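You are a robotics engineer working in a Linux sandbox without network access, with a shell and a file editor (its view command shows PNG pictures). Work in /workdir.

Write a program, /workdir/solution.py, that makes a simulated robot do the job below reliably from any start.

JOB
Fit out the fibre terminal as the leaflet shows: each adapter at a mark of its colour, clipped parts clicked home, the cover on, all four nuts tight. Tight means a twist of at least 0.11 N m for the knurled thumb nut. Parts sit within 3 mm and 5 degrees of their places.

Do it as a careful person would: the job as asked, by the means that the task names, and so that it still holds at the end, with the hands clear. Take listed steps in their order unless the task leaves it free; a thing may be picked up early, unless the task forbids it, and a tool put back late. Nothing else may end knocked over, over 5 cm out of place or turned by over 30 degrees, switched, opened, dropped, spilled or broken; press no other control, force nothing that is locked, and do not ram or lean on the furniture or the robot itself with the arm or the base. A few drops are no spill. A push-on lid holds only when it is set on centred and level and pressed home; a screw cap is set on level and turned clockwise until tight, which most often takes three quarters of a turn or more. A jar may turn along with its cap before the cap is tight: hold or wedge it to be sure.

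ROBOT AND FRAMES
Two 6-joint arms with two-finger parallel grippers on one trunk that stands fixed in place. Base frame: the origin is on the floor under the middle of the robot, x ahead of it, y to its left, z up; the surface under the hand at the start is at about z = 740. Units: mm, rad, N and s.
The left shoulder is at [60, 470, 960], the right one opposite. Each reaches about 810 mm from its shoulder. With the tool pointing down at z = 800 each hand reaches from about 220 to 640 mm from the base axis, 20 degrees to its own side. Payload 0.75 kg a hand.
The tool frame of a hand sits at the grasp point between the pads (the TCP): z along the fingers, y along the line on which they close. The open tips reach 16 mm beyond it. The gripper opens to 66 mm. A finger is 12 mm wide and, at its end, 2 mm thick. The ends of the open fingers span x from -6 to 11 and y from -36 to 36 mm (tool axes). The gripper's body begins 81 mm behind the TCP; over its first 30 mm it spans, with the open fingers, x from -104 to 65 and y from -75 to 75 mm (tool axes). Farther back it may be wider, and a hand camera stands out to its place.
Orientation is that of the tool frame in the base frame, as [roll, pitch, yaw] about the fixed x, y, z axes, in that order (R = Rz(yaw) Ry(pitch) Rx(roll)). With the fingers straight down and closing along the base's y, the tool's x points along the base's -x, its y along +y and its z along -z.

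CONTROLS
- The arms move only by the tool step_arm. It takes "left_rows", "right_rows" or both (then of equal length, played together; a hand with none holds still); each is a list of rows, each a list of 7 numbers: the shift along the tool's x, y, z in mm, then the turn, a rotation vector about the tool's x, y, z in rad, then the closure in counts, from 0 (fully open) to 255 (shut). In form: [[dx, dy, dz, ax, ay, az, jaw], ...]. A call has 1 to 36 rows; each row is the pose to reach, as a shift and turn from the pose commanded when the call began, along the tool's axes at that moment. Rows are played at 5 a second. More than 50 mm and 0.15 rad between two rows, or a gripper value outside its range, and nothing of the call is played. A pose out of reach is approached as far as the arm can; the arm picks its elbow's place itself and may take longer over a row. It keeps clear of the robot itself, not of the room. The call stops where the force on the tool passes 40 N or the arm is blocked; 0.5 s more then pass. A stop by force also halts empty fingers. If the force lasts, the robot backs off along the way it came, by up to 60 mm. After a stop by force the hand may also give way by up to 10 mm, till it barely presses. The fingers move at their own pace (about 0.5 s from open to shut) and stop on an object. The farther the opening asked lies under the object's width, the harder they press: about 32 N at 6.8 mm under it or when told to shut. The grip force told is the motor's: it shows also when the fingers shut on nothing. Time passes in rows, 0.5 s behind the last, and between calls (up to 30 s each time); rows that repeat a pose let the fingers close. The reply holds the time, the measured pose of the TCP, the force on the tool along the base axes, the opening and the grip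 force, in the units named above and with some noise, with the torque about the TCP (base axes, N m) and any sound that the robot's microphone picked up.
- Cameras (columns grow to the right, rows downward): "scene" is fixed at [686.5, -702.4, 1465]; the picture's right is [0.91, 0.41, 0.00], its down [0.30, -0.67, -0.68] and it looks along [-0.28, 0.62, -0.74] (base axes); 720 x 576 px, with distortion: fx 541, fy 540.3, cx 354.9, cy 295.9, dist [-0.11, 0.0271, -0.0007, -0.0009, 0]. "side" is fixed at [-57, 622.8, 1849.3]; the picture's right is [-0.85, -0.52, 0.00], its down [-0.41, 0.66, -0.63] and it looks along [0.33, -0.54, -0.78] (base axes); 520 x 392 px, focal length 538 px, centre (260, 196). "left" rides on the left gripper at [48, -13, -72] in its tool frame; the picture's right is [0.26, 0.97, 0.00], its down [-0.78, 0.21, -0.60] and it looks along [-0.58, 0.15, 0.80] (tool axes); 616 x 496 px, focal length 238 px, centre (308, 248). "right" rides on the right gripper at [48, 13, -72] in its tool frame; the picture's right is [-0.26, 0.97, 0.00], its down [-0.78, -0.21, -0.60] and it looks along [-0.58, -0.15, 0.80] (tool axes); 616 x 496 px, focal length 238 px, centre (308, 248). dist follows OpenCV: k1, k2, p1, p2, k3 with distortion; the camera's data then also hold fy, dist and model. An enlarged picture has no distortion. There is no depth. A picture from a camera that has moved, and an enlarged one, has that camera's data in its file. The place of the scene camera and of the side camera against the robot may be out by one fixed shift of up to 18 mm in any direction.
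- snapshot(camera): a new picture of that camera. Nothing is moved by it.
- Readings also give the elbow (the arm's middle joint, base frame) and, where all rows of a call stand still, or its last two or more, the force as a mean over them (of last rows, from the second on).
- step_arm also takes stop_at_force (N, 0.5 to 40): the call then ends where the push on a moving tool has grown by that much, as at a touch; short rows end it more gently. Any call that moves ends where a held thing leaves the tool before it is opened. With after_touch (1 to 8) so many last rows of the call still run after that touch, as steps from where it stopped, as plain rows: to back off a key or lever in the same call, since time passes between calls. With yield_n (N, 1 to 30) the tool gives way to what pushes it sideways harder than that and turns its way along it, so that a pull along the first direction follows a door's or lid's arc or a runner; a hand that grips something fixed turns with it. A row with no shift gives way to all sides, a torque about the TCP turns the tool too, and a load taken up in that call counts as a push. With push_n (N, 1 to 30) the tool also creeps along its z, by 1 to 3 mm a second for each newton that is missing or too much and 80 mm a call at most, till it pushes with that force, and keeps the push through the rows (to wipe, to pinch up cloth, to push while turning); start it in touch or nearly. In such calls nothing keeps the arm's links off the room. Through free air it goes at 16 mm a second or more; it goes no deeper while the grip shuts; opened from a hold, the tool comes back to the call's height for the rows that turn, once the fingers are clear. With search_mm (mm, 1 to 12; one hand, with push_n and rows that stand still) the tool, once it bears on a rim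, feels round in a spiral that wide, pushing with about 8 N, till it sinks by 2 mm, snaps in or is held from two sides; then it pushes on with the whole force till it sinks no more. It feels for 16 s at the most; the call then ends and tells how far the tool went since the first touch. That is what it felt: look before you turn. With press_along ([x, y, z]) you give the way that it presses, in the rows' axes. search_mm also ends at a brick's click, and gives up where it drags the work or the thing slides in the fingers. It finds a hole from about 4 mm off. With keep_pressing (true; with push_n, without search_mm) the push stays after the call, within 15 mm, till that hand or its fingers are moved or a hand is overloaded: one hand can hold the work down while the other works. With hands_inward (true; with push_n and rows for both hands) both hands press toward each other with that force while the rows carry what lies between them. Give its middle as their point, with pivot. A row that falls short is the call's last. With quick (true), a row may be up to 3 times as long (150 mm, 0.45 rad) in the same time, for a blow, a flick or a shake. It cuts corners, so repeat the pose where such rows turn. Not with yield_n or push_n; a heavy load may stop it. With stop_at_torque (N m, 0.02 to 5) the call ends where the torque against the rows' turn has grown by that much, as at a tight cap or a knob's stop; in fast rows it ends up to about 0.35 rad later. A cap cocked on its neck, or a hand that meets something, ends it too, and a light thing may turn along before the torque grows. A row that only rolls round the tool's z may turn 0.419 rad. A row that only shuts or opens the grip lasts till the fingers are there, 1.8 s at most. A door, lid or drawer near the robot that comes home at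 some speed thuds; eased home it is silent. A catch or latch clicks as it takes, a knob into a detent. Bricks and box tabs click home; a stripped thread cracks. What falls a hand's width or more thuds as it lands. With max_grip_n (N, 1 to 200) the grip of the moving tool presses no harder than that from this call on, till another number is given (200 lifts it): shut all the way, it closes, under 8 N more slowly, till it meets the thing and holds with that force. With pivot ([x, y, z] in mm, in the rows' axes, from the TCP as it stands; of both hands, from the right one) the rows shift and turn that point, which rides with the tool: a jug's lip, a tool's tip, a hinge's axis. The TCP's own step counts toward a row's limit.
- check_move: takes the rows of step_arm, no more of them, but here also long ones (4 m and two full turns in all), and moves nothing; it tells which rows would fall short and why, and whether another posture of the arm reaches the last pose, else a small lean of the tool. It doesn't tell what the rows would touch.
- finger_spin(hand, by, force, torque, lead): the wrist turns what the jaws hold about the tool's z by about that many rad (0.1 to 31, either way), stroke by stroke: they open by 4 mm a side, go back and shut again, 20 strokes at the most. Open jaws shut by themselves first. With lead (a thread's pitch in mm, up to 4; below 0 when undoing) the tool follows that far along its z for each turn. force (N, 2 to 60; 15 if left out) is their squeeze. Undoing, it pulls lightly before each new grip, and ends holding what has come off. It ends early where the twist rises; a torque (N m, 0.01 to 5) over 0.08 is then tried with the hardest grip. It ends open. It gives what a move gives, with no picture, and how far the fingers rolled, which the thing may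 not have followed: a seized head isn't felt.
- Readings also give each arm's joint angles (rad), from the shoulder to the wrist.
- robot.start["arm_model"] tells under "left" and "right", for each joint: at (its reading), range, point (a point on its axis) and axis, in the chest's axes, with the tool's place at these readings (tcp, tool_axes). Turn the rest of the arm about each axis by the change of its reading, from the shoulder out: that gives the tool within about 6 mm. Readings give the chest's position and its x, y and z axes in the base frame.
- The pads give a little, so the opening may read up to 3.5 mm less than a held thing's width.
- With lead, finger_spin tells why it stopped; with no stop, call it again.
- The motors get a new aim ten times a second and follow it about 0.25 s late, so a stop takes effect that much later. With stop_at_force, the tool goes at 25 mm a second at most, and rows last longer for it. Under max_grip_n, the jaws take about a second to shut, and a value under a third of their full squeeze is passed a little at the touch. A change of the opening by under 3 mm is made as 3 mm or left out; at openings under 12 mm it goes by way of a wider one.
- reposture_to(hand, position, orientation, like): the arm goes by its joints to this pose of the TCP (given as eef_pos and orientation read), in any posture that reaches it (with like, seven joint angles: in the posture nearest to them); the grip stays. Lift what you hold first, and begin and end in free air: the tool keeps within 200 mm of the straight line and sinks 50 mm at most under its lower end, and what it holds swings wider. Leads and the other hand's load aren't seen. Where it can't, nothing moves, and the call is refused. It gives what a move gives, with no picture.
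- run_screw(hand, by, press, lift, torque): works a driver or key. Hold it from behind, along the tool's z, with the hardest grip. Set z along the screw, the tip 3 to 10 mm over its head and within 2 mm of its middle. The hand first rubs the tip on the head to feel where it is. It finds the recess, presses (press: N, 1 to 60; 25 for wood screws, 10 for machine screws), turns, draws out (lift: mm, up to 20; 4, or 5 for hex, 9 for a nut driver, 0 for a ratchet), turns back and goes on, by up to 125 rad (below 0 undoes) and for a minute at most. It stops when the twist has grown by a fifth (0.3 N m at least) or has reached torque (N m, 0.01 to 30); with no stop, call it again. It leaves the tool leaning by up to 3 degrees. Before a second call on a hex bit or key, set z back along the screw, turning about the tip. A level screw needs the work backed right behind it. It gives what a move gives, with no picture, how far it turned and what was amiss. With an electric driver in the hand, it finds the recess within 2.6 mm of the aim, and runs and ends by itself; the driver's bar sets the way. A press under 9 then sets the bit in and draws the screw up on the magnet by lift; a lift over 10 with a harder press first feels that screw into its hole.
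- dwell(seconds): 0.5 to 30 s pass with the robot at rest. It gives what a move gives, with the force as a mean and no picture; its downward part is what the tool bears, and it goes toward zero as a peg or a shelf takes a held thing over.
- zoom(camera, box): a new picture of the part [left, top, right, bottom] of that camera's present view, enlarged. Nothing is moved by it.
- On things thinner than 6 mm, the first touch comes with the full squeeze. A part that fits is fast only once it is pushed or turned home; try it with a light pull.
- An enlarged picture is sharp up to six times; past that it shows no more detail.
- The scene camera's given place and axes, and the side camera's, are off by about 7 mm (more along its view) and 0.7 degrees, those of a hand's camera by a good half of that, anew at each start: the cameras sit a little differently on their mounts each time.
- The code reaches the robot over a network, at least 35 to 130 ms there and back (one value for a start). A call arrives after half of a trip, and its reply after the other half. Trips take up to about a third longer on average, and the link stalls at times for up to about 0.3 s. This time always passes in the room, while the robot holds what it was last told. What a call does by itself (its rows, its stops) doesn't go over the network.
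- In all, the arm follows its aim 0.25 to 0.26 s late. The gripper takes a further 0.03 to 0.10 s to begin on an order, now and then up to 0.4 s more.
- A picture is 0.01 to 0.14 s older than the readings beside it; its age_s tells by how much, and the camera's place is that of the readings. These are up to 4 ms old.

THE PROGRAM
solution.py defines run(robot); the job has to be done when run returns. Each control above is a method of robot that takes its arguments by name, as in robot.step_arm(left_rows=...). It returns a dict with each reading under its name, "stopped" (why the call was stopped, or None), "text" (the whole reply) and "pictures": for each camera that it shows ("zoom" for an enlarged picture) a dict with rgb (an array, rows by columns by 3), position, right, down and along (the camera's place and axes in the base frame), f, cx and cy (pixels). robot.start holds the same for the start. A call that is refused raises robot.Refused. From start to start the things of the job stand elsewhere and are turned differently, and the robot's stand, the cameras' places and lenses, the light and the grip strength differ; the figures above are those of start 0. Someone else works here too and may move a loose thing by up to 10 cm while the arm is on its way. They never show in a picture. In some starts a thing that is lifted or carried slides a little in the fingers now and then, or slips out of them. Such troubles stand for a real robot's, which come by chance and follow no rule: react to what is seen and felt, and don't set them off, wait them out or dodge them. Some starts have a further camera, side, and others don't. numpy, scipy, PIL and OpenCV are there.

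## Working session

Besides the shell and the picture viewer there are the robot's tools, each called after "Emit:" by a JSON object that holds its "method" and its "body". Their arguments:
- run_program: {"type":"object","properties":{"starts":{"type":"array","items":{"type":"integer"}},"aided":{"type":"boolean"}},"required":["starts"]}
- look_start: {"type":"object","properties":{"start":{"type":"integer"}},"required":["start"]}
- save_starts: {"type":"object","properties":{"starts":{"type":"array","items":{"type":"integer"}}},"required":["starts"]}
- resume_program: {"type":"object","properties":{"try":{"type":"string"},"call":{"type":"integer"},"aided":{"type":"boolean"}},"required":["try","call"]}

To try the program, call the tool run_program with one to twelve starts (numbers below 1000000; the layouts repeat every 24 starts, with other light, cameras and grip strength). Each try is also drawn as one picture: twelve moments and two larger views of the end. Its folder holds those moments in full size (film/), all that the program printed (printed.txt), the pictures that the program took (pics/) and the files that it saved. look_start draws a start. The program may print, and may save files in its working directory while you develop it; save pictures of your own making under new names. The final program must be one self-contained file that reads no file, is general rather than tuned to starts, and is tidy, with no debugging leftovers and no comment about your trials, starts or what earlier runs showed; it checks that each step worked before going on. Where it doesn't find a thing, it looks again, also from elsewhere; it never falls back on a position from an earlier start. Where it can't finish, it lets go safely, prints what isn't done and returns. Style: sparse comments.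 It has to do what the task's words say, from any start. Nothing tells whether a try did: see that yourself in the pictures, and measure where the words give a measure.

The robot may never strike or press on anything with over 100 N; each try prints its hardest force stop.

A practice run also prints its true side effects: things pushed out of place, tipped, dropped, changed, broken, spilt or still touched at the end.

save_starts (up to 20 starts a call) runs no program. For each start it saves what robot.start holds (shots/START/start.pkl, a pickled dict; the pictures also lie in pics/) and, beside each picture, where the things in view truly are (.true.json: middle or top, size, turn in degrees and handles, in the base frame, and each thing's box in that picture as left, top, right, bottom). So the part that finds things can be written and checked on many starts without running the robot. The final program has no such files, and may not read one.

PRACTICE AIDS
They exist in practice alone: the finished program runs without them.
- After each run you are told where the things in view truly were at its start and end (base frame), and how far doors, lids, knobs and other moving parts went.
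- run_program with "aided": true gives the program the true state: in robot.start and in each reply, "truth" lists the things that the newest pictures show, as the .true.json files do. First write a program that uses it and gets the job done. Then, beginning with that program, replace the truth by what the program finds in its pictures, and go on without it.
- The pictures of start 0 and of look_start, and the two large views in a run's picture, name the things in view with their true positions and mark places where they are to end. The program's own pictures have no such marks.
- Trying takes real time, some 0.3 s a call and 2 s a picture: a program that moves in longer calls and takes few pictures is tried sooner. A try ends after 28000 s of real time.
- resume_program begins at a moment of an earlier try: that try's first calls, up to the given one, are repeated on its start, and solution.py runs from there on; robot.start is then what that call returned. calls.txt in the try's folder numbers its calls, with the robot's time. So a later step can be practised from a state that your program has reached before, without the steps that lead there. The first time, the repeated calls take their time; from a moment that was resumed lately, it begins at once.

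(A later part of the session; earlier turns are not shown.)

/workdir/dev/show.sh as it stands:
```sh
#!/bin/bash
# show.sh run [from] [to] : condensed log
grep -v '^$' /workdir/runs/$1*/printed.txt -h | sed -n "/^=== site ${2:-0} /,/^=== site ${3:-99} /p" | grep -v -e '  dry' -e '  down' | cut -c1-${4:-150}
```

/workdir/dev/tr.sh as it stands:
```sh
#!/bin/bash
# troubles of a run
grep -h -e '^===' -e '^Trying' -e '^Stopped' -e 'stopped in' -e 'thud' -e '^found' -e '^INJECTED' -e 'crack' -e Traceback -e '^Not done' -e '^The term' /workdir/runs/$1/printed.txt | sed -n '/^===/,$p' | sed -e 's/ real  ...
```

Emit:
{"method": "run_program", "body": {"starts": [48,50,51,52,54,55,56,57,60,62]}}

```text
start 48: the program ran to its end; ended at 2653 s after 1414 calls; force stops 1, the hardest at 40 N; side effects: none; picture: runs/044_start48/film.png
truly, at the start (base frame, mm): terminal shell middle [413.0, -148.0, 764.0], turned 92.0 degrees; cable clamp middle [357.0, 32.0, 744.0], turned -169.0 degrees; splice deck middle [433.0, 234.0, 745.0], turned 56.0 degrees; clear terminal cover middle [435.0, -397.0, 757.0], turned 4.0 degrees; blue adapter middle [275.0, 25.0, 745.0], turned -67.0 degrees; blue adapter middle [223.0, -159.0, 745.0], turned -90.0 degrees; green adapter middle [267.0, -47.0, 745.0], turned 66.0 degrees; green adapter middle [285.0, -247.0, 745.0], turned -165.0 degrees; blue adapter middle [226.0, -246.0, 745.0], turned 3.0 degrees; green adapter middle [227.0, -101.0, 745.0], turned 157.0 degrees; cable grommet middle [232.0, -333.0, 746.0], turned 157.0 degrees; cable grommet middle [271.0, -169.0, 746.0], turned -168.0 degrees; fibre spool middle [388.0, 103.0, 748.0], turned 22.0 degrees; fibre spool middle [342.0, 238.0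, 748.0], turned 108.0 degrees; splitter module middle [551.0, 204.0, 746.0], turned -90.0 degrees; knurled thumb nut middle [530.0, 38.0, 747.0], turned 30.0 degrees
truly, at the end (base frame, mm): terminal shell middle [381.0, -169.0, 764.0], turned 92.0 degrees; cable clamp middle [345.0, -227.0, 756.0], turned -88.0 degrees; splice deck middle [360.0, -126.0, 761.0], turned 92.0 degrees; clear terminal cover middle [381.0, -169.0, 779.0], turned 91.0 degrees; blue adapter middle [447.0, -240.0, 757.0], turned 92.0 degrees; blue adapter middle [446.0, -211.0, 757.0], turned 92.0 degrees; green adapter middle [444.0, -153.0, 757.0], turned 92.0 degrees; green adapter middle [445.0, -182.0, 757.0], turned 92.0 degrees; blue adapter middle [443.0, -124.0, 757.0], turned 92.0 degrees; green adapter middle [442.0, -95.0, 757.0], turned -88.0 degrees; cable grommet middle [316.0, -213.0, 754.0], turned 91.0 degrees; cable grommet middle [317.0, -243.0, 754.0], turned 91.0 degrees; fibre spool middle [393.0, -239.0, 753.0], turned -164.0 degrees; fibre spool middle [392.0, -195.0, 753.0], turned -72.0 degrees; splitter module middle [408.0, -122.0, 752.0], turned -88.0 degrees; knurled thumb nut middle [384.0, -280.0, 788.0], turned 91.0 degrees
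ry [ 0.52  2.84 -0.16 -0.14 -0.04  0.32]
   dry [-0.58 -0.15 -0.02 -0.26 -0.03 -0.07]
   wind 37.22 -0.00 17.30 [-0.12  0.28 -0.09] [-3.4 -6.5 13.6]
   wind 37.41 -0.02 16.70 [-0.06  0.34 -0.89] [-6.1 -8.7 14.4]
   wind 37.61 0.05 16.70 [ 0.01  0.57 -1.  ] [-1.3 -2.5 12.6]
   wind 37.81 0.02 16.70 [-0.17  0.36 -1.32] [-6.4 -7.6 13.3]
   wind 38.00 0.09 16.70 [-0.03  0.48 -1.42] [-0.4  0.4 16.6]
   wind 38.20 0.05 16.70 [ 0.05  0.64 -1.41] [ 3.6  3.4 14.8]
   wind 38.40 0.05 16.70 [ 0.16  0.56 -1.59] [ 0.2  0.1 13.3]
   wind 38.60 0.07 16.70 [ 0.24  0.63 -1.67] [-0.1 -0.4 13.4]
   wind 38.79 0.25 16.70 [ 0.41  0.55 -2.04] [ 2.9  3.9 15.3]
   wind 38.99 0.32 16.70 [ 0.39  0.45 -2.28] [ 3.7  5.9 12.6]
   wind 39.20 0.23 17.30 [ 0.67  0.35 -2.6 ] [ 3.1  3.5 15.2]
   wind 39.40 0.18 17.70 [ 0.48  0.38 -3.9 ] [1.  1.2 9.2]
  shell 0.57 1331 [ 0.03 -1.83  0.24 -0.46  0.18  1.24]
  seat 0.96 [ 0.17  0.69  2.2   0.15 -0.56 -0.45]
The terminal is fitted out.
END real 2884.54 cpu 175.91 rss 287

start 50: the program ran to its end; ended at 4034 s after 2018 calls; force stops 1, the hardest at 40 N; side effects: none; picture: runs/044_start50/film.png
truly, at the start (base frame, mm): terminal shell middle [460.0, -70.0, 764.0], turned -90.0 degrees; cable clamp middle [459.0, 246.0, 744.0], turned -6.0 degrees; splice deck middle [480.0, 153.0, 745.0], turned -93.0 degrees; clear terminal cover middle [510.0, -325.0, 757.0], turned 10.0 degrees; blue adapter middle [271.0, 131.0, 745.0], turned -174.0 degrees; blue adapter middle [357.0, -194.0, 745.0], turned 82.0 degrees; green adapter middle [320.0, -97.0, 745.0], turned 107.0 degrees; green adapter middle [324.0, -255.0, 745.0], turned -94.0 degrees; blue adapter middle [305.0, -163.0, 745.0], turned -90.0 degrees; green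 adapter middle [324.0, 33.0, 745.0], turned -50.0 degrees; cable grommet middle [575.0, -191.0, 746.0], turned 5.0 degrees; cable grommet middle [280.0, -212.0, 746.0], turned -136.0 degrees; fibre spool middle [329.0, 193.0, 748.0], turned 163.0 degrees; fibre spool middle [400.0, 120.0, 748.0], turned 104.0 degrees; splitter module middle [627.0, 169.0, 746.0], turned 73.0 degrees; knurled thumb nut middle [631.0, 44.0, 747.0], turned -54.0 degrees
truly, at the end (base frame, mm): terminal shell middle [393.0, -95.0, 764.0], turned -177.0 degrees; cable clamp middle [452.0, -130.0, 756.0], turned 3.0 degrees; splice deck middle [350.0, -117.0, 761.0], turned -177.0 degrees; clear terminal cover middle [510.0, -326.0, 757.0], turned 11.0 degrees; blue adapter middle [347.0, -34.0, 757.0], turned 3.0 degrees; blue adapter middle [463.0, -28.0, 757.0], turned 3.0 degrees; green adapter middle [405.0, -31.0, 757.0], turned -177.0 degrees; green adapter middle [318.0, -35.0, 757.0], turned 3.0 degrees; blue adapter middle [434.0, -30.0, 757.0], turned 3.0 degrees; green adapter middle [376.0, -32.0, 757.0], turned -178.0 degrees; cable grommet middle [468.0, -158.0, 754.0], turned 1.0 degrees; cable grommet middle [438.0, -159.0, 754.0], turned -179.0 degrees; fibre spool middle [418.0, -84.0, 753.0], turned 77.0 degrees; fibre spool middle [462.0, -82.0, 753.0], turned 39.0 degrees; splitter module middle [346.0, -68.0, 752.0], turned 3.0 degrees; knurled thumb nut middle [631.0, 44.0, 747.0], turned -54.0 degrees
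irst 0.09 1095
first 0.11 1025
first 0.22 614
first 0.18 803
first 0.13 994
first 0.17 872
first 0.19 803
first 0.34 605
first 0.16 710
first 0.20 560
first 0.15 701
first 0.18 688
first 0.23 950
Trying again: the shell is nowhere to be seen
  at call 1981
first 0.07 990
first 0.05 1205
first 0.19 855
first 0.25 841
first 0.08 1141
first 0.10 1110
first 0.24 572
first 0.21 828
first 0.09 870
first 0.14 828
first 0.20 820
first 0.36 504
first 0.14 622
first 0.18 762
first 0.16 802
first 0.19 854
first 0.25 958
Trying again: the shell is nowhere to be seen
  at call 1999
first 0.05 1097
first 0.06 1248
first 0.20 853
first 0.21 941
first 0.09 1024
first 0.10 1057
first 0.25 564
first 0.19 787
first 0.12 979
first 0.16 833
first 0.17 838
first 0.29 573
first 0.16 647
first 0.18 676
first 0.16 679
first 0.19 821
first 0.26 909
Trying again: the shell is nowhere to be seen
  at call 2017
Stopped: the shell is nowhere to be seen
Not done: cover, nut, nut
END real 4005.03 cpu 488.03 rss 292

start 51: the program ran to its end; ended at 2055 s after 1118 calls; force stops 0; side effects: none; picture: runs/044_start51/film.png
truly, at the start (base frame, mm): terminal shell middle [461.0, -176.0, 764.0], turned -91.0 degrees; cable clamp middle [581.0, 45.0, 744.0], turned 78.0 degrees; splice deck middle [483.0, 60.0, 745.0], turned 96.0 degrees; clear terminal cover middle [486.0, -432.0, 757.0], turned 173.0 degrees; blue adapter middle [410.0, -3.0, 745.0], turned -74.0 degrees; blue adapter middle [294.0, -266.0, 745.0], turned 46.0 degrees; green adapter middle [295.0, -133.0, 745.0], turned -126.0 degrees; green adapter middle [312.0, -457.0, 745.0], turned -3.0 degrees; blue adapter middle [278.0, -199.0, 745.0], turned -1.0 degrees; green adapter middle [343.0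, -241.0, 745.0], turned 29.0 degrees; cable grommet middle [591.0, -125.0, 746.0], turned 147.0 degrees; cable grommet middle [323.0, -354.0, 746.0], turned 104.0 degrees; fibre spool middle [305.0, 98.0, 748.0], turned 164.0 degrees; fibre spool middle [385.0, 131.0, 748.0], turned 42.0 degrees; splitter module middle [326.0, -12.0, 746.0], turned -2.0 degrees; knurled thumb nut middle [620.0, -187.0, 747.0], turned 167.0 degrees
truly, at the end (base frame, mm): terminal shell middle [425.0, -223.0, 764.0], turned -91.0 degrees; cable clamp middle [465.0, -167.0, 756.0], turned 89.0 degrees; splice deck middle [444.0, -268.0, 761.0], turned 89.0 degrees; clear terminal cover middle [426.0, -222.0, 779.0], turned -92.0 degrees; blue adapter middle [361.0, -265.0, 757.0], turned -91.0 degrees; blue adapter middle [364.0, -149.0, 757.0], turned 89.0 degrees; green adapter middle [362.0, -236.0, 757.0], turned 89.0 degrees; green adapter middle [361.0, -294.0, 757.0], turned -91.0 degrees; blue adapter middle [363.0, -178.0, 757.0], turned 89.0 degrees; green adapter middle [363.0, -207.0, 757.0], turned 89.0 degrees; cable grommet middle [493.0, -153.0, 754.0], turned -93.0 degrees; cable grommet middle [493.0, -183.0, 754.0], turned 87.0 degrees; fibre spool middle [417.0, -153.0, 753.0], turned -69.0 degrees; fibre spool middle [416.0, -197.0, 753.0], turned 166.0 degrees; splitter module middle [395.0, -269.0, 752.0], turned -91.0 degrees; knurled thumb nut middle [464.0, -193.0, 767.0], turned -57.0 degrees
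63 -0.28  0.47  0.05  0.19 -0.1 ]
spin 28.78 [ 0.56 -1.32 -1.22] F [-0.4 -0.8 10.7] twist 0.15 16.80
  nut 0.93 [-1.07  0.26  0.46] in tool [ 1.29 -0.79 22.23]
spin 34.37 [ 0.52 -1.34 -1.37] F [-2.  -1.4 11.5] twist 0.14 16.80
  nut 0.90 [-0.19 -0.05  0.94] in tool [ 0.98 -1.13 21.88]
spin 37.28 [ 1.98 -0.09 -0.62] F [ 0.4 -0.9  6.8] twist 0.17 16.80
  nut 0.95 [-0.55 -0.71  1.45] in tool [-0.24 -1.29 21.48]
   dry [-0.17  0.57  2.39 -0.19  0.15  0.14]
   wind 37.47 0.08 17.20 [ 0.05 -0.26 -0.38] [-3.  -2.1 15.7]
   wind 37.67 0.03 17.20 [ 0.09 -0.13 -0.28] [-3.5 -3.  16.2]
   wind 37.87 0.04 17.20 [-0.02 -0.14 -0.28] [-2.1 -3.1 13.5]
   wind 38.06 0.19 17.20 [-0.03 -0.27 -0.39] [ 0.1  0.1 14.2]
   wind 38.26 0.23 17.60 [ 0.09 -0.   -0.83] [-0.4 -1.9 15.3]
   wind 38.46 0.13 17.90 [-0.03  0.23 -1.83] [-0.1 -2.  12.7]
  shell 0.54 1500 [-0.19  1.4  -0.11 -0.6   0.06 -1.3 ]
  seat 0.94 [ 0.3  -0.51  1.24  0.16 -0.74 -0.06]
The terminal is fitted out.
END real 2517.41 cpu 181.19 rss 289

start 52: the program ran to its end; ended at 2585 s after 1353 calls; force stops 0; side effects: none; picture: runs/044_start52/film.png
truly, at the start (base frame, mm): terminal shell middle [460.0, -70.0, 764.0], turned -90.0 degrees; cable clamp middle [259.0, 94.0, 744.0], turned 86.0 degrees; splice deck middle [428.0, 172.0, 745.0], turned 83.0 degrees; clear terminal cover middle [485.0, -301.0, 757.0], turned -1.0 degrees; blue adapter middle [344.0, 32.0, 745.0], turned 163.0 degrees; blue adapter middle [313.0, -90.0, 745.0], turned 169.0 degrees; green adapter middle [369.0, 89.0, 745.0], turned 91.0 degrees; green adapter middle [275.0, -252.0, 745.0], turned 1.0 degrees; blue adapter middle [320.0, -146.0, 745.0], turned -167.0 degrees; green adapter middle [353.0, -23.0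, 745.0], turned 152.0 degrees; cable grommet middle [296.0, -302.0, 746.0], turned 121.0 degrees; cable grommet middle [558.0, -400.0, 746.0], turned 8.0 degrees; fibre spool middle [583.0, 87.0, 748.0], turned -169.0 degrees; fibre spool middle [297.0, 256.0, 748.0], turned -32.0 degrees; splitter module middle [483.0, 284.0, 746.0], turned 136.0 degrees; knurled thumb nut middle [569.0, -19.0, 747.0], turned 58.0 degrees
truly, at the end (base frame, mm): terminal shell middle [397.0, -108.0, 764.0], turned -29.0 degrees; cable clamp middle [366.0, -47.0, 756.0], turned 151.0 degrees; splice deck middle [446.0, -112.0, 761.0], turned -29.0 degrees; clear terminal cover middle [397.0, -107.0, 779.0], turned 151.0 degrees; blue adapter middle [405.0, -184.0, 757.0], turned -29.0 degrees; blue adapter middle [303.0, -128.0, 757.0], turned -29.0 degrees; green adapter middle [430.0, -198.0, 757.0], turned -29.0 degrees; green adapter middle [379.0, -170.0, 757.0], turned -29.0 degrees; blue adapter middle [329.0, -142.0, 757.0], turned -29.0 degrees; green adapter middle [354.0, -156.0, 757.0], turned -29.0 degrees; cable grommet middle [367.0, -15.0, 754.0], turned 150.0 degrees; cable grommet middle [393.0, -30.0, 754.0], turned 149.0 degrees; fibre spool middle [331.0, -82.0, 753.0], turned 88.0 degrees; fibre spool middle [370.0, -104.0, 753.0], turned -12.0 degrees; splitter module middle [423.0, -156.0, 752.0], turned -29.0 degrees; knurled thumb nut middle [389.0, -60.0, 767.0], turned 73.0 degrees
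wist 0.10 16.60
  nut 0.91 [ 0.11 -0.21  1.63] in tool [ 0.25 -2.17 21.07]
   dry [ 1.58  2.22  1.92 -0.51  0.1   0.03]
   dry [-0.1  -1.15  0.05 -0.09  0.06 -0.  ]
   dry [ 0.14  0.06 -0.26 -0.17  0.12 -0.06]
   wind 37.47 0.05 17.40 [ 0.3  -0.08 -0.32] [-9.4 -6.9 14.8]
   wind 37.68 0.01 17.40 [ 0.16 -0.17 -0.41] [-8.5 -6.9 15. ]
   wind 37.87 0.02 17.40 [ 0.32 -0.25 -0.56] [-8.3 -6.5 14.2]
   wind 38.07 0.05 17.40 [ 0.2  -0.17 -0.49] [-8.7 -6.5 14.1]
   wind 38.27 0.06 17.40 [ 0.26 -0.21 -0.54] [ 1.1  0.2 15.2]
   wind 38.46 0.10 17.40 [ 0.11 -0.19 -0.54] [-2.8 -1.4 14.3]
   wind 38.66 0.20 17.40 [ 0.31 -0.22 -0.6 ] [-2.3 -3.  14.7]
   wind 38.85 0.30 17.40 [ 0.29 -0.23 -0.62] [-7.5 -5.5 13.4]
   wind 39.05 0.22 17.70 [ 1.11 -0.16 -1.68] [-5.2 -5.3 13.4]
   wind 39.26 0.02 17.40 [ 1.75 -0.49 -2.81] [ 3.1  1.6 13.5]
  shell 0.55 944 [ 0.08  2.34 -0.1  -0.05 -0.07 -1.05]
  seat 0.93 [ 0.26 -0.54  1.19  0.21  0.29  0.03]
The terminal is fitted out.
END real 3013.48 cpu 294.26 rss 333

start 54: the program ran to its end; ended at 2161 s after 1169 calls; force stops 0; side effects: none; picture: runs/044_start54/film.png
truly, at the start (base frame, mm): terminal shell middle [437.0, -79.0, 764.0], turned -92.0 degrees; cable clamp middle [576.0, 167.0, 744.0], turned -110.0 degrees; splice deck middle [338.0, 246.0, 745.0], turned -58.0 degrees; clear terminal cover middle [464.0, -336.0, 757.0], turned 179.0 degrees; blue adapter middle [367.0, 95.0, 745.0], turned -155.0 degrees; blue adapter middle [297.0, -86.0, 745.0], turned -116.0 degrees; green adapter middle [330.0, 152.0, 745.0], turned 109.0 degrees; green adapter middle [308.0, -201.0, 745.0], turned -66.0 degrees; blue adapter middle [379.0, -231.0, 745.0], turned 158.0 degrees; green adapter middle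 [316.0, 51.0, 745.0], turned 157.0 degrees; cable grommet middle [330.0, -22.0, 746.0], turned -138.0 degrees; cable grommet middle [282.0, -263.0, 746.0], turned 42.0 degrees; fibre spool middle [592.0, 290.0, 748.0], turned -56.0 degrees; fibre spool middle [430.0, 110.0, 748.0], turned 51.0 degrees; splitter module middle [432.0, 241.0, 746.0], turned 44.0 degrees; knurled thumb nut middle [561.0, 3.0, 747.0], turned 4.0 degrees
truly, at the end (base frame, mm): terminal shell middle [446.0, -164.0, 764.0], turned -29.0 degrees; cable clamp middle [415.0, -104.0, 756.0], turned -29.0 degrees; splice deck middle [494.0, -169.0, 761.0], turned 150.0 degrees; clear terminal cover middle [446.0, -165.0, 779.0], turned 151.0 degrees; blue adapter middle [453.0, -241.0, 757.0], turned 151.0 degrees; blue adapter middle [377.0, -198.0, 757.0], turned -29.0 degrees; green adapter middle [478.0, -255.0, 757.0], turned 151.0 degrees; green adapter middle [402.0, -213.0, 757.0], turned -29.0 degrees; blue adapter middle [351.0, -184.0, 757.0], turned -29.0 degrees; green adapter middle [427.0, -227.0, 757.0], turned -29.0 degrees; cable grommet middle [442.0, -86.0, 754.0], turned -31.0 degrees; cable grommet middle [415.0, -71.0, 754.0], turned 150.0 degrees; fibre spool middle [418.0, -160.0, 753.0], turned 174.0 degrees; fibre spool middle [380.0, -139.0, 753.0], turned -106.0 degrees; splitter module middle [472.0, -212.0, 752.0], turned -29.0 degrees; knurled thumb nut middle [349.0, -110.0, 788.0], turned 76.0 degrees
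 twist 0.07 16.80
  nut 0.93 [-3.12 -2.59  1.82] in tool [ 1.39  0.56 19.54]
   dry [ 1.89  1.09  0.58 -0.27  0.23  0.24]
   dry [ 0.5   1.66  0.4  -0.45  0.27  0.1 ]
   dry [-0.19  0.32 -1.26 -0.36  0.24 -0.03]
   wind 37.47 0.00 17.80 [ 0.15 -0.25 -0.  ] [-4.7 -3.9 16.1]
   wind 37.68 0.01 17.80 [-0.06 -0.24 -0.04] [-9.7 -6.2 15.6]
   wind 37.87 0.06 17.80 [-0.07 -0.09 -0.23] [-1.3 -1.  16.3]
   wind 38.07 0.08 17.80 [-0.13  0.09 -0.45] [ 5.4  1.4 15.8]
   wind 38.27 0.11 17.80 [-0.01  0.27 -1.24] [-7.4 -4.6 13.7]
   wind 38.47 -0.01 17.50 [-0.01  0.48 -2.62] [-6.1 -3.9 10.7]
   wind 38.66 0.16 16.80 [ 0.28  0.54 -3.15] [ 1.1 -0.6  9.9]
   wind 38.86 0.24 16.80 [ 0.46  0.59 -3.53] [ 3.9  0.8 12. ]
   wind 39.05 0.35 16.80 [ 0.42  0.53 -3.75] [-1.  -2.  12.1]
   wind 39.26 0.27 17.80 [ 0.41  0.52 -4.75] [6.7 2.2 9.2]
  shell 0.60 964 [-0.32  5.43 -0.1  -0.14  0.12 -2.66]
  seat 0.96 [-0.3  -0.47  2.46 -0.21  0.18 -0.01]
The terminal is fitted out.
END real 2651.73 cpu 156.41 rss 289

start 55: the program ran to its end; ended at 2352 s after 1257 calls; force stops 0; side effects: none; picture: runs/044_start55/film.png
truly, at the start (base frame, mm): terminal shell middle [405.0, -105.0, 764.0], turned -88.0 degrees; cable clamp middle [334.0, 201.0, 744.0], turned -145.0 degrees; splice deck middle [451.0, 101.0, 745.0], turned -116.0 degrees; clear terminal cover middle [434.0, -345.0, 757.0], turned 17.0 degrees; blue adapter middle [292.0, 10.0, 745.0], turned -82.0 degrees; blue adapter middle [231.0, -11.0, 745.0], turned 110.0 degrees; green adapter middle [296.0, -63.0, 745.0], turned 47.0 degrees; green adapter middle [293.0, -216.0, 745.0], turned -84.0 degrees; blue adapter middle [229.0, -287.0, 745.0], turned -16.0 degrees; green adapter middle [247.0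, -123.0, 745.0], turned 108.0 degrees; cable grommet middle [225.0, -185.0, 746.0], turned -110.0 degrees; cable grommet middle [297.0, -157.0, 746.0], turned -6.0 degrees; fibre spool middle [299.0, 98.0, 748.0], turned -38.0 degrees; fibre spool middle [543.0, 238.0, 748.0], turned -124.0 degrees; splitter module middle [637.0, 87.0, 746.0], turned -168.0 degrees; knurled thumb nut middle [550.0, 21.0, 747.0], turned 95.0 degrees
truly, at the end (base frame, mm): terminal shell middle [390.0, -155.0, 764.0], turned -91.0 degrees; cable clamp middle [429.0, -99.0, 756.0], turned -91.0 degrees; splice deck middle [409.0, -199.0, 761.0], turned 89.0 degrees; clear terminal cover middle [391.0, -155.0, 779.0], turned 89.0 degrees; blue adapter middle [328.0, -81.0, 757.0], turned -92.0 degrees; blue adapter middle [327.0, -110.0, 757.0], turned 89.0 degrees; green adapter middle [327.0, -139.0, 757.0], turned -90.0 degrees; green adapter middle [326.0, -168.0, 757.0], turned -90.0 degrees; blue adapter middle [326.0, -197.0, 757.0], turned -91.0 degrees; green adapter middle [326.0, -226.0, 757.0], turned -91.0 degrees; cable grommet middle [457.0, -114.0, 754.0], turned 88.0 degrees; cable grommet middle [457.0, -84.0, 754.0], turned 88.0 degrees; fibre spool middle [381.0, -85.0, 753.0], turned -110.0 degrees; fibre spool middle [380.0, -129.0, 753.0], turned 141.0 degrees; splitter module middle [360.0, -200.0, 752.0], turned -91.0 degrees; knurled thumb nut middle [388.0, -266.0, 788.0], turned 176.0 degrees
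1.49] in tool [ 0.82 -1.41 22.01]
spin 34.11 [ 0.72 -0.26 -1.09] F [-1.6 -2.2  8.5] twist 0.22 16.60
  nut 0.92 [-0.1  -0.46  1.21] in tool [ 0.06 -1.36 22.84]
spin 37.27 [ 0.35  0.44 -0.56] F [ 1.  -0.8 10. ] twist 0.18 16.60
  nut 0.94 [-1.52 -1.94  1.95] in tool [ 0.28  0.35 22.74]
   dry [ 0.63 -0.34 -1.45 -0.25  0.16  0.21]
   wind 37.45 0.02 16.80 [-0.06  0.16 -0.45] [-2.2 -1.9 17. ]
   wind 37.65 -0.00 16.80 [-0.4   0.33 -0.47] [-2.3 -1.3 14.8]
   wind 37.85 -0.01 16.80 [-0.6   0.42 -0.55] [-3.9 -3.3 14.4]
   wind 38.05 0.06 16.80 [-0.79  0.61 -0.73] [-0.6 -1.6 16.8]
   wind 38.25 0.04 16.80 [-0.91  0.69 -0.79] [-2.6 -2.9 16.6]
   wind 38.44 0.13 16.80 [-0.99  0.93 -0.88] [-3.3 -2.3 14.2]
   wind 38.63 0.26 16.80 [-0.82  1.28 -0.84] [-1.1 -1.1 16.4]
   wind 38.82 0.34 16.80 [-0.66  1.45 -0.96] [ 1.1  0.  15.9]
  shell 0.51 1437 [-1.02 -0.84 -0.09 -0.34 -0.08  0.47]
  seat 0.94 [ 0.16 -0.84  2.04  0.12  0.23 -0.08]
The terminal is fitted out.
END real 2662.99 cpu 169.02 rss 289

start 56: the program ran to its end; ended at 2327 s after 1276 calls; force stops 3, the hardest at 48 N; side effects: none; picture: runs/044_start56/film.png
truly, at the start (base frame, mm): terminal shell middle [425.0, -151.0, 764.0], turned -94.0 degrees; cable clamp middle [237.0, 33.0, 744.0], turned -140.0 degrees; splice deck middle [493.0, 213.0, 745.0], turned -78.0 degrees; clear terminal cover middle [428.0, -386.0, 757.0], turned -5.0 degrees; blue adapter middle [352.0, 130.0, 745.0], turned 131.0 degrees; blue adapter middle [267.0, -144.0, 745.0], turned -97.0 degrees; green adapter middle [427.0, 28.0, 745.0], turned 176.0 degrees; green adapter middle [235.0, -276.0, 745.0], turned -99.0 degrees; blue adapter middle [268.0, -223.0, 745.0], turned -97.0 degrees; green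 adapter middle [313.0, -97.0, 745.0], turned -77.0 degrees; cable grommet middle [316.0, -259.0, 746.0], turned -157.0 degrees; cable grommet middle [214.0, -155.0, 746.0], turned -102.0 degrees; fibre spool middle [343.0, 188.0, 748.0], turned -66.0 degrees; fibre spool middle [545.0, -3.0, 748.0], turned -61.0 degrees; splitter module middle [310.0, -29.0, 746.0], turned 93.0 degrees; knurled thumb nut middle [552.0, 97.0, 747.0], turned 37.0 degrees
truly, at the end (base frame, mm): terminal shell middle [404.0, -187.0, 764.0], turned -87.0 degrees; cable clamp middle [439.0, -129.0, 756.0], turned -85.0 degrees; splice deck middle [427.0, -230.0, 761.0], turned 93.0 degrees; clear terminal cover middle [405.0, -188.0, 779.0], turned 93.0 degrees; blue adapter middle [343.0, -234.0, 757.0], turned -87.0 degrees; blue adapter middle [337.0, -118.0, 757.0], turned -88.0 degrees; green adapter middle [345.0, -263.0, 757.0], turned 93.0 degrees; green adapter middle [342.0, -205.0, 757.0], turned -87.0 degrees; blue adapter middle [339.0, -147.0, 757.0], turned -87.0 degrees; green adapter middle [340.0, -176.0, 757.0], turned -87.0 degrees; cable grommet middle [467.0, -112.0, 754.0], turned 92.0 degrees; cable grommet middle [468.0, -142.0, 754.0], turned -88.0 degrees; fibre spool middle [393.0, -162.0, 753.0], turned 48.0 degrees; fibre spool middle [391.0, -118.0, 753.0], turned -19.0 degrees; splitter module middle [378.0, -235.0, 752.0], turned -87.0 degrees; knurled thumb nut middle [410.0, -298.0, 788.0], turned 175.0 degrees
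5  20.95]
spin 37.28 [ 0.76 -0.06 -0.67] F [ 0.6  0.  10.3] twist 0.18 16.70
  nut 0.92 [-0.86 -0.49  2.19] in tool [-0.5  -1.91 20.69]
   dry [ 0.65  1.39  1.11 -0.16  0.04  0.13]
   dry [-0.48 -1.24 -1.31  0.13 -0.13  0.02]
   dry [ 0.2   0.21 -0.5   0.06 -0.07 -0.01]
   wind 37.47 0.06 17.00 [ 0.18 -0.2  -0.27] [-4.  -0.8 13.9]
   wind 37.66 0.08 17.00 [ 0.07 -0.2  -0.34] [-3.8 -1.9 17.1]
   wind 37.86 0.08 17.00 [-0.07 -0.24 -0.43] [-6.9 -3.3 17.2]
   wind 38.06 0.10 17.00 [-0.11 -0.18 -0.32] [-6.5 -3.3 18. ]
   wind 38.26 0.06 17.00 [-0.13 -0.22 -0.31] [-3.2 -2.5 17.2]
   wind 38.45 0.19 17.00 [-0.34 -0.22 -0.38] [-6.6 -3.4 17.1]
   wind 38.64 0.23 17.00 [-0.45 -0.24 -0.42] [-5.7 -3.  17.7]
   wind 38.85 0.25 17.30 [-0.55 -0.   -1.53] [-4.9 -4.2 16.5]
   wind 39.05 0.22 18.00 [-0.55  0.31 -2.77] [ 0.4 -0.8 12.2]
  shell 0.54 1231 [ 0.48  2.29  1.86 -0.37  0.08 -1.12]
  seat 0.94 [-1.15 -1.34  0.99  0.39 -0.3  -0.03]
The terminal is fitted out.
END real 2737.03 cpu 168.92 rss 289

start 57: the program ran to its end; ended at 2062 s after 1087 calls; force stops 0; side effects: none; picture: runs/044_start57/film.png
truly, at the start (base frame, mm): terminal shell middle [445.0, -156.0, 764.0], turned -97.0 degrees; cable clamp middle [573.0, 10.0, 744.0], turned -111.0 degrees; splice deck middle [391.0, 125.0, 745.0], turned 60.0 degrees; clear terminal cover middle [502.0, -425.0, 757.0], turned -1.0 degrees; blue adapter middle [288.0, -45.0, 745.0], turned -85.0 degrees; blue adapter middle [314.0, -199.0, 745.0], turned -118.0 degrees; green adapter middle [265.0, -176.0, 745.0], turned 78.0 degrees; green adapter middle [408.0, -318.0, 745.0], turned -154.0 degrees; blue adapter middle [339.0, -322.0, 745.0], turned -16.0 degrees; green adapter middle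 [314.0, -254.0, 745.0], turned -167.0 degrees; cable grommet middle [637.0, -287.0, 746.0], turned -174.0 degrees; cable grommet middle [284.0, -304.0, 746.0], turned 161.0 degrees; fibre spool middle [316.0, 25.0, 748.0], turned 166.0 degrees; fibre spool middle [293.0, 138.0, 748.0], turned 13.0 degrees; splitter module middle [489.0, 37.0, 747.0], turned -125.0 degrees; knurled thumb nut middle [567.0, -168.0, 747.0], turned -112.0 degrees
truly, at the end (base frame, mm): terminal shell middle [401.0, -196.0, 764.0], turned -80.0 degrees; cable clamp middle [429.0, -133.0, 756.0], turned -80.0 degrees; splice deck middle [428.0, -236.0, 761.0], turned -80.0 degrees; clear terminal cover middle [402.0, -196.0, 779.0], turned 99.0 degrees; blue adapter middle [346.0, -249.0, 757.0], turned 100.0 degrees; blue adapter middle [326.0, -135.0, 757.0], turned -80.0 degrees; green adapter middle [341.0, -220.0, 757.0], turned -80.0 degrees; green adapter middle [351.0, -278.0, 757.0], turned 100.0 degrees; blue adapter middle [332.0, -163.0, 757.0], turned -80.0 degrees; green adapter middle [336.0, -192.0, 757.0], turned -80.0 degrees; cable grommet middle [460.0, -143.0, 754.0], turned -79.0 degrees; cable grommet middle [455.0, -114.0, 754.0], turned -81.0 degrees; fibre spool middle [380.0, -128.0, 753.0], turned -65.0 degrees; fibre spool middle [387.0, -172.0, 753.0], turned -5.0 degrees; splitter module middle [380.0, -246.0, 752.0], turned 100.0 degrees; knurled thumb nut middle [425.0, -107.0, 767.0], turned 125.0 degrees
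27  0.08 -0.34  0.07 -0.13]
   wind 37.47 -0.02 17.60 [ 0.45 -0.16 -0.5 ] [-0.5  0.5 18. ]
   wind 37.66 0.09 17.60 [ 0.32 -0.24 -0.34] [-4.9 -2.  15.3]
   wind 37.87 -0.02 17.60 [ 0.44 -0.18 -0.61] [-0.4 -0.5 14.8]
   wind 38.06 0.03 17.60 [ 0.39 -0.57 -0.42] [-4.  -3.2 15.1]
   wind 38.26 0.04 17.60 [ 0.32 -0.41 -0.47] [-1.5 -1.9 14. ]
   wind 38.45 0.10 17.60 [ 0.28 -0.4  -0.62] [-2.  -1.4 13.5]
   wind 38.65 0.13 17.60 [ 0.32 -0.54 -0.65] [-0.9 -0.6 14.9]
   wind 38.84 0.13 17.60 [ 0.37 -0.53 -0.68] [-4.  -1.9 14.1]
   wind 39.04 0.23 18.00 [ 0.73 -0.53 -1.56] [ 0.7 -0.2 13.7]
   wind 39.26 0.00 17.60 [ 0.28 -0.54 -2.82] [ 2.3  1.  10.2]
   wind 39.45 0.11 16.90 [ 0.39 -0.72 -3.84] [ 4.6  2.  10. ]
   wind 39.64 0.36 16.90 [ 0.3  -0.66 -4.09] [3.8 1.3 9.4]
   wind 39.85 0.22 17.30 [ 0.01 -0.92 -4.56] [5.8 1.9 9.4]
  shell 0.54 919 [ 0.26  1.54 -0.77 -0.01  0.03 -1.91]
  seat 0.95 [-0.44  0.63  2.21 -0.74  0.17  0.07]
The terminal is fitted out.
END real 2491.80 cpu 159.22 rss 304

start 60: the program ran to its end; ended at 2214 s after 1176 calls; force stops 0; side effects: none; picture: runs/044_start60/film.png
truly, at the start (base frame, mm): terminal shell middle [456.0, -166.0, 764.0], turned -91.0 degrees; cable clamp middle [393.0, 12.0, 744.0], turned 97.0 degrees; splice deck middle [464.0, 124.0, 745.0], turned 121.0 degrees; clear terminal cover middle [545.0, -408.0, 757.0], turned -2.0 degrees; blue adapter middle [289.0, -88.0, 745.0], turned -72.0 degrees; blue adapter middle [273.0, -194.0, 745.0], turned -93.0 degrees; green adapter middle [348.0, -105.0, 745.0], turned 72.0 degrees; green adapter middle [385.0, -332.0, 745.0], turned 37.0 degrees; blue adapter middle [304.0, -248.0, 745.0], turned 139.0 degrees; green adapter middle [289.0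, -141.0, 745.0], turned 9.0 degrees; cable grommet middle [583.0, -295.0, 746.0], turned 135.0 degrees; cable grommet middle [379.0, -428.0, 746.0], turned -147.0 degrees; fibre spool middle [373.0, 176.0, 748.0], turned 153.0 degrees; fibre spool middle [303.0, 119.0, 748.0], turned -174.0 degrees; splitter module middle [482.0, 4.0, 746.0], turned -67.0 degrees; knurled thumb nut middle [632.0, -146.0, 747.0], turned -92.0 degrees
truly, at the end (base frame, mm): terminal shell middle [407.0, -195.0, 764.0], turned -105.0 degrees; cable clamp middle [458.0, -150.0, 756.0], turned -105.0 degrees; splice deck middle [415.0, -243.0, 761.0], turned -105.0 degrees; clear terminal cover middle [408.0, -195.0, 779.0], turned 75.0 degrees; blue adapter middle [335.0, -221.0, 757.0], turned 75.0 degrees; blue adapter middle [357.0, -137.0, 757.0], turned -105.0 degrees; green adapter middle [327.0, -249.0, 757.0], turned -105.0 degrees; green adapter middle [342.0, -193.0, 757.0], turned 75.0 degrees; blue adapter middle [365.0, -109.0, 757.0], turned -105.0 degrees; green adapter middle [350.0, -165.0, 757.0], turned 75.0 degrees; cable grommet middle [490.0, -143.0, 754.0], turned 74.0 degrees; cable grommet middle [482.0, -172.0, 754.0], turned -106.0 degrees; fibre spool middle [404.0, -167.0, 753.0], turned 135.0 degrees; fibre spool middle [416.0, -125.0, 753.0], turned -179.0 degrees; splitter module middle [367.0, -232.0, 752.0], turned 76.0 degrees; knurled thumb nut middle [436.0, -88.0, 788.0], turned -132.0 degrees
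9 [ 0.54 -0.   -0.67] F [-2.5 -2.1  6.7] twist 0.17 16.70
  nut 0.94 [-0.3  -0.28  2.2 ] in tool [ 0.39 -0.46 22.41]
   dry [ 0.81 -0.96  1.73 -0.23  0.06  0.32]
   dry [ 0.5   0.13  0.2  -0.24  0.19 -0.07]
   wind 37.47 0.01 17.70 [ 0.28 -0.06 -0.58] [-0.1 -0.3 16.8]
   wind 37.68 -0.02 17.70 [ 0.23  0.04 -0.54] [-2.3 -1.2 13.5]
   wind 37.88 -0.02 17.70 [ 0.27 -0.08 -0.56] [-3.2 -2.6 16.5]
   wind 38.06 0.03 17.20 [ 0.31  0.35 -1.6 ] [ 0.2 -0.4 12.8]
   wind 38.26 0.01 16.70 [ 0.16  0.29 -2.  ] [-1.9 -3.  10.1]
   wind 38.47 0.08 16.70 [ 0.05  0.17 -1.93] [ 1.4 -0.9 10.7]
   wind 38.66 0.09 16.70 [ 0.02  0.3  -2.06] [-0.5 -1.7 10.1]
   wind 38.85 0.23 16.80 [ 0.09  0.33 -2.19] [ 2.7  1.  14.5]
   wind 39.04 0.36 16.80 [ 0.1   0.31 -2.34] [ 1.7  0.5 13.2]
   wind 39.25 0.27 17.70 [-0.05  0.3  -2.88] [ 2.5 -0.3  6.9]
  shell 0.53 1130 [ 0.66 -0.52  0.9  -0.27 -0.36 -0.65]
  seat 0.94 [ 0.11 -0.63  0.18  0.14 -0.32 -0.04]
The terminal is fitted out.
END real 2633.42 cpu 151.81 rss 289

start 62: the program ran to its end; ended at 2406 s after 1264 calls; force stops 0; side effects: none; picture: runs/044_start62/film.png
truly, at the start (base frame, mm): terminal shell middle [376.0, -145.0, 764.0], turned -87.0 degrees; cable clamp middle [419.0, 194.0, 744.0], turned -145.0 degrees; splice deck middle [419.0, 64.0, 745.0], turned 44.0 degrees; clear terminal cover middle [441.0, -375.0, 757.0], turned 1.0 degrees; blue adapter middle [327.0, 69.0, 745.0], turned 121.0 degrees; blue adapter middle [270.0, -152.0, 745.0], turned -95.0 degrees; green adapter middle [321.0, 15.0, 745.0], turned -46.0 degrees; green adapter middle [237.0, -313.0, 745.0], turned 19.0 degrees; blue adapter middle [261.0, -239.0, 745.0], turned 60.0 degrees; green adapter middle [244.0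, -86.0, 745.0], turned 103.0 degrees; cable grommet middle [538.0, -259.0, 746.0], turned -141.0 degrees; cable grommet middle [242.0, -439.0, 746.0], turned -104.0 degrees; fibre spool middle [497.0, 227.0, 748.0], turned 115.0 degrees; fibre spool middle [340.0, 207.0, 748.0], turned 0.0 degrees; splitter module middle [513.0, 80.0, 746.0], turned -63.0 degrees; knurled thumb nut middle [484.0, -65.0, 747.0], turned 78.0 degrees
truly, at the end (base frame, mm): terminal shell middle [367.0, -149.0, 764.0], turned -87.0 degrees; cable clamp middle [402.0, -91.0, 756.0], turned -88.0 degrees; splice deck middle [389.0, -192.0, 761.0], turned -87.0 degrees; clear terminal cover middle [367.0, -150.0, 779.0], turned 93.0 degrees; blue adapter middle [305.0, -195.0, 757.0], turned -87.0 degrees; blue adapter middle [300.0, -79.0, 757.0], turned -88.0 degrees; green adapter middle [303.0, -137.0, 757.0], turned 93.0 degrees; green adapter middle [306.0, -224.0, 757.0], turned -87.0 degrees; blue adapter middle [302.0, -108.0, 757.0], turned 93.0 degrees; green adapter middle [304.0, -166.0, 757.0], turned 93.0 degrees; cable grommet middle [430.0, -74.0, 754.0], turned -88.0 degrees; cable grommet middle [431.0, -104.0, 754.0], turned -89.0 degrees; fibre spool middle [355.0, -123.0, 753.0], turned 110.0 degrees; fibre spool middle [353.0, -79.0, 753.0], turned 16.0 degrees; splitter module middle [340.0, -196.0, 752.0], turned 92.0 degrees; knurled thumb nut middle [403.0, -116.0, 767.0], turned -76.0 degrees
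47] F [-1.  -1.7  7.4] twist 0.20 16.50
  nut 0.86 [-1.21  0.06  1.7 ] in tool [ 0.04  0.17 20.89]
   dry [ 0.35 -0.77 -0.51  0.01 -0.08 -0.03]
   wind 37.47 0.02 16.70 [ 0.33  0.21 -0.2 ] [-0.4 -0.7 14.9]
   wind 37.67 -0.02 16.70 [ 0.77  0.36 -0.17] [-4.6 -2.5 17.3]
   wind 37.87 -0.02 16.70 [ 0.93  0.36 -0.37] [-2.8 -3.4 16.1]
   wind 38.07 -0.03 16.70 [ 1.15  0.28 -0.3 ] [-4.  -3.1 14.7]
   wind 38.27 0.00 16.70 [ 1.34  0.46 -0.15] [ 0.1 -1.7 14.8]
   wind 38.47 0.01 16.70 [ 1.45  0.33 -0.3 ] [ 0.1 -1.  15.5]
   wind 38.67 0.02 16.70 [ 1.72  0.08 -0.3 ] [-1.9 -2.1 14.5]
   wind 38.87 0.04 16.70 [ 1.91  0.16 -0.38] [-0.3 -1.2 15.1]
   wind 39.06 0.11 16.70 [ 2.02 -0.2  -0.52] [ 0.4 -0.7 15.1]
   wind 39.25 0.33 16.70 [ 2.23 -0.4  -1.06] [ 0.5 -1.4 13.5]
   wind 39.45 0.30 16.90 [ 2.14 -0.57 -1.09] [ 2.2  0.1 12.9]
  shell 0.56 1126 [ 0.38  2.32  0.87 -0.27 -0.3  -1.56]
  seat 0.97 [-0.15 -1.02  1.7   0.66  0.71 -0.18]
The terminal is fitted out.
END real 2784.99 cpu 160.32 rss 310
```

```bash
cd /workdir; for s in 48 50 51 52 54 55 56 57 60 62; do echo "--- $s"; dev/tr.sh 044_start$s 420 | grep '|' ; done
```

```text
--- 48
#2 splitter c181 t431 | 3 ! the splitter does not click, so it is upside down | [441 step_arm] r the force on the tool passed its limit at 40 N (the readings are from after the stop)
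#10 grommet c698 t1451 | ! the grommet is not where it should be | found grommet 0.93 [ 528.84 -278.92  745.45] [-0.  1. -0.]
#19 nut c1296 t2468 | The terminal is fitted out.
--- 50
#0 spool c125 t325 | ! the spool is not where it should be | found spool 0.89 [410.13 177.02 748.42] [0. 0. 1.]
#2 splitter c197 t471 | 3 ! the splitter does not click, so it is upside down | ! the splitter does not go in | 2 ! the splitter does not click, so it is upside down | 2 ! the splitter has shifted in the fingers | ! the splitter does not click, so it is upside down
#14 deck c1651 t3071 | ! the deck is not where it should be | found deck 0.87 [ 327.22 -238.32  745.23] [ 0. -0.  1.]
#15 holder c1717 t3217 | [1751 step_arm] r the force on the tool passed its limit at 40 N (the readings are from after the stop)
#17 cover c1796 t3374 | ! the shell is not where it should be | 11 ! the shell is nowhere to be seen | Stopped: the shell is nowhere to be seen | Not done: cover, nut, nut
--- 51
#19 nut c1006 t1873 | The terminal is fitted out.
--- 52
#12 nut c584 t1247 | ! the nut is not on its stud | ! the nut is not where it should be | found nut 0.78 [341.82 -52.89 757.07] [-0.45  0.89  0.03] | ! the nut cannot be taken as it lies | found nut 0.84 [353.34 -54.85 754.83] [0.16 0.99 0.  ] | ! the nut cannot be taken as it lies | found nut 0.82 [355.11 -62.57 757.73] [ 0.35  0.93 -0.03] | ! the nut is not where it should be | found nut 0.84 [310.26  31.09 749.13]
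#19 nut c1228 t2388 | The terminal is fitted out.
--- 54
#8 green adapter c332 t723 | ! the green adapter is not where it should be | found green adapter 0.84 [288.97 -37.61 745.  ] [0. 0. 1.]
#19 nut c1050 t1962 | The terminal is fitted out.
--- 55
#2 splitter c174 t433 | ! the splitter does not click, so it is upside down
#19 nut c1136 t2153 | The terminal is fitted out.
--- 56
#2 splitter c158 t387 | [196 step_arm] r the force on the tool passed its limit at 41 N (the readings are from after the stop)
#6 green adapter c274 t593 | [292 step_arm] r the force on the tool passed its limit at 47 N (the readings are from after the stop) | 2 ! the fingers did not get round the green adapter | [311 step_arm] r the force on the tool passed its limit at 48 N (the readings are from after the stop) | ! the fingers did not get round the green adapter | found grommet 0.90 [ 259.19 -201.09  745.45] [ 0.  1. -0.]
#19 nut c1155 t2129 | The terminal is fitted out.
--- 57
#19 nut c965 t1862 | The terminal is fitted out.
--- 60
#2 splitter c162 t409 | ! the splitter does not click, so it is upside down
#19 nut c1061 t2031 | The terminal is fitted out.
--- 62
#2 splitter c144 t371 | ! the splitter does not click, so it is upside down
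#5 green adapter c293 t665 | ! the green adapter is not where it should be | found green adapter 0.87 [258.75  37.47 745.  ] [-0.  0.  1.]
#19 nut c1145 t2209 | The terminal is fitted out.
```

```bash
cd /workdir; dev/tr.sh 044_start50 300; dev/show.sh 044_start50 14 18 | grep -v "^first" | head -120
```

```text
; 
#0 spool c125 t325 | ! the spool is not where it should be | found spool 0.89 [410.13 177.02 748.42] [0. 0. 1.]
#1 spool c167 t407; 
#2 splitter c197 t471 | 3 ! the splitter does not click, so it is upside down | ! the splitter does not go in | 2 ! the splitter does not click, so it is upside down | 2 ! the splitter has shifted in the fingers | ! the splitter does not click, so it is upside down
#3 blue adapter c1031 t2001; #4 blue adapter c1061 t2052; #5 green adapter c1084 t2102; #6 green adapter c1143 t2200; #7 blue adapter c1165 t2240; #8 green adapter c1200 t2313; #9 grommet c1232 t2368; #10 grommet c1304 t2495; #11 clamp c1374 t2621; #12 nut c1412 t2700; #13 nut c1535 t2889; 
#14 deck c1651 t3071 | ! the deck is not where it should be | found deck 0.87 [ 327.22 -238.32  745.23] [ 0. -0.  1.]
#15 holder c1717 t3217 | [1751 step_arm] r the force on the tool passed its limit at 40 N (the readings are from after the stop)
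#16 holder c1754 t3291; 
#17 cover c1796 t3374 | ! the shell is not where it should be | 11 ! the shell is nowhere to be seen | Stopped: the shell is nowhere to be seen | Not done: cover, nut, nut

=== site 14 deck call 1651 t 3071.40 real 3102.45 cpu 202.94 rss 292
carry deck 2 0.00 [392.  44.]
pick deck left miss [ 0.33 -1.32  2.18] z 1.38 change [-0.57  0.11 -0.  ]
  opening 53.00 53.80
  let go 66.00 66.00 [2.02 2.02 2.02 2.02 2.02]
carry deck 1 24.00 [ 332. -244.]
pick deck right miss [-0.2  -0.19  0.19] z 1.18 change [0.26 0.33 0.  ]
  opening 53.30 53.80
  let go 66.00 66.00 [1.77 1.77 1.77 1.77 1.77]
  differently [ 6.42  5.26  0.    0.   -0.    0.35]
Trying again: the deck is not where it should be
  at call 1679
  tumbled deck 0.29 [311.56 -92.78 770.93] [ 0.53 -0.71  0.46] True 0.14 -28.21 0.13
  tumbled deck 0.73 [ 474.9  -140.84  772.45] [0.83 0.32 0.45] True 0.11 -54.99 0.17
  tumbled deck 0.42 [ 332.1  -150.04  760.13] [-0.76 -0.62  0.21] True 0.55 -57.69 0.32
  tumbled deck 0.71 [ 324.42 -239.92  745.23] [ 0. -0.  1.] False 0.29 0.00 0.00
  tumbled deck 0.00 [ 331.12 -246.31  731.02] [-0.47  0.01  0.88] True 0.00 -37.11 0.50
  tumbled deck 0.42 [ 411.02 -153.23  741.92] [0.51 0.1  0.86] True 0.27 -47.95 0.54
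  tumbled deck 0.43 [ 410.08 -150.09  744.94] [-0.81  0.09  0.58] True 0.24 -58.33 0.50
  second look deck 0.79 0.91 [ 325.02 -239.96  745.23]
found deck 0.87 [ 327.22 -238.32  745.23] [ 0. -0.  1.]
pick deck right miss [ 0.92 -1.47  0.01] z 0.87 change [ 1.15  0.81 -0.  ]
  opening 53.00 53.80
  shell 0.84 673 [-0.46 -0.02  0.12  0.01 -0.25 -0.02]
  held 0.95 0.94 [-1.18 -0.12  0.11 -0.04 -0.1   0.18] [-1.19 -0.12  0.13 -0.06 -0.11  0.17]
  tap [-0.24 -0.05  2.18] entry 10 [-9.3 -9.   2. ] []
   F 4 [-0.62  0.74  1.12] [-3.6 -2.9 13.9] []
   F 4 [-0.59  0.88  1.09] [-3.6 -2.9 14.6] []
   F 8 [-0.64  0.83  1.05] [-5.2 -4.5 17.7] []
  let go 66.00 66.00 [10.61 10.61 10.61 13.94 13.95]
  shell 0.82 747 [ 0.52  0.53  0.09 -0.07  0.38 -0.09]
  seat 0.86 [-0.    0.59  1.55  0.81 -0.35 -0.01]
=== site 15 holder call 1717 t 3217.30 real 3237.47 cpu 236.79 rss 292
carry holder 1 0.00 [284.  20.]
pick holder left miss [1.44 0.36 2.18] z 0.11 change [-1.49 -1.46 -0.  ]
  opening 25.10 26.00
  let go 51.10 51.10 [9.11 9.11 9.11 9.11 9.12]
pick holder right miss [-0.56 -0.71 -0.2 ] z 0.27 change [ 0.67  0.03 -0.  ]
  opening 21.10 22.00
  shell 0.77 1166 [-0.23 -0.12 -0.02  0.09 -0.44  0.12]
  held 0.95 0.95 [ 0.41 -0.05  1.02 -0.18 -0.47 -0.04] [ 0.17  0.19  1.74  0.38 -0.7  -0.01]
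  tap [-0.24  0.33  2.02] entry 4.80 [ 0.4 -0.7  5.7] []
   F 4 [-0.35  0.27  1.7 ] [ 5.3  3.8 13.9] []
  [1750 step_arm] ['heard: snap']
   F 8 [-0.47  0.08  0.71] [-3.9 -4.4 16.1] ['heard: snap']
  [1751 step_arm] ['stopped in row 2 (right hand): the force on the tool passed its limit at 40 N (the readings are from after the stop); the commande
  let go 32.10 32.20 [1.19 1.21 3.52 8.09 8.1 ]
  shell 0.80 1274 [-0.08 -0.24  0.    0.01  0.03 -0.04]
=== site 16 holder call 1754 t 3291.90 real 3297.99 cpu 241.00 rss 292
carry holder 1 0.00 [284.   8.]
pick holder left miss [-0.97 -1.    0.29] z 0.26 change [-1.82  0.26  0.  ]
  opening 21.10 22.00
  let go 47.10 47.00 [6.99 7.   7.   7.01 7.01]
pick holder right miss [-1.08  0.84  0.82] z 1.27 change [-0.09  2.19  0.  ]
  opening 21.10 22.00
  shell 0.81 1123 [-0.12  0.08 -0.09  0.03 -0.01  0.08]
  held 0.94 0.94 [ 0.1   0.12  0.31  0.25 -0.37 -0.04] [ 0.1   0.15  0.44  0.29 -0.79  0.09]
  tap [-0.97  3.74  5.48] entry 4.80 [3.2 2.  7.6] []
  tap2 [-0.92  3.64  5.56]
  shell 0.83 1122 [ 0.02 -0.28  0.07  0.29  0.    0.01]
  held 0.97 0.96 [-0.03  0.04  0.09  0.17 -0.19  0.1 ] [-0.04  0.06  0.15  0.19 -0.34  0.12]
  tap [-0.19  0.11  2.47] entry 4.80 [1.3 1.6 5.2] []
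  tap2 [-0.29  0.07  2.25]
   F 4 [-0.29  0.07  2.25] [ 3.4  4.5 10.2] []
   rock [-0.6   0.12  2.08] [ 5.9  5.3 11.6] []
   F 8 [-0.63  0.1   2.09] [ 4.1  4.1 14.8] []
  [1793 step_arm] ['heard: snap']
   F 12 [-0.42 -0.21  1.23] [-0.9  0.5 15.8] ['heard: snap']
  let go 32.10 32.20 [1.51 1.5  3.89 8.26 8.27]
  shell 0.82 1222 [ 0.02  0.07  0.23 -0.09  0.08 -0.15]
=== site 17 cover call 1796 t 3374.00 real 3370.54 cpu 245.11 rss 292
pick cover right miss [ 0.39 -0.63 -0.09] z -0.75 change [-0.63 -0.18 -0.  ]
  opening 15.40 16.00
  shell 0.54 1067 [ 0.35  1.43 -0.02 -0.54  0.24 -0.07]
  held 0.87 0.87 [ 0.19 -0.05  0.45 -0.06 -0.68  0.25] [-0.1   0.06  1.23 -0.07 -0.33  0.19]
  tap [ 1.74  1.08 12.94] entry 12.60 [-7.5 -6.4  9.2] []
  tap2 [ 1.66  1.11 12.95]
  shell 0.11 932 [ 3.17 -0.42 -1.07 -0.14  0.27  0.31]
Trying again: the shell is not where it should be
  at call 1815
  let go 41.40 41.40 [26.06 26.06 26.06 26.06 26.06]
Trying again: the shell is nowhere to be seen
  at call 1837
Trying again: the shell is nowhere to be seen
  at call 1855
Trying again: the shell is nowhere to be seen
  at call 1873
Trying again: the shell is nowhere to be seen
  at call 1891
Trying again: the shell is nowhere to be seen
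  at call 1909
Trying again: the shell is nowhere to be seen
  at call 1927
Trying again: the shell is nowhere to be seen
  at call 1945
Trying again: the shell is nowhere to be seen
  at call 1963
Trying again: the shell is nowhere to be seen
  at call 1981
Trying again: the shell is nowhere to be seen
  at call 1999
Trying again: the shell is nowhere to be seen
  at call 2017
Stopped: the shell is nowhere to be seen
Not done: cover, nut, nut
END real 4005.03 cpu 488.03 rss 292
```

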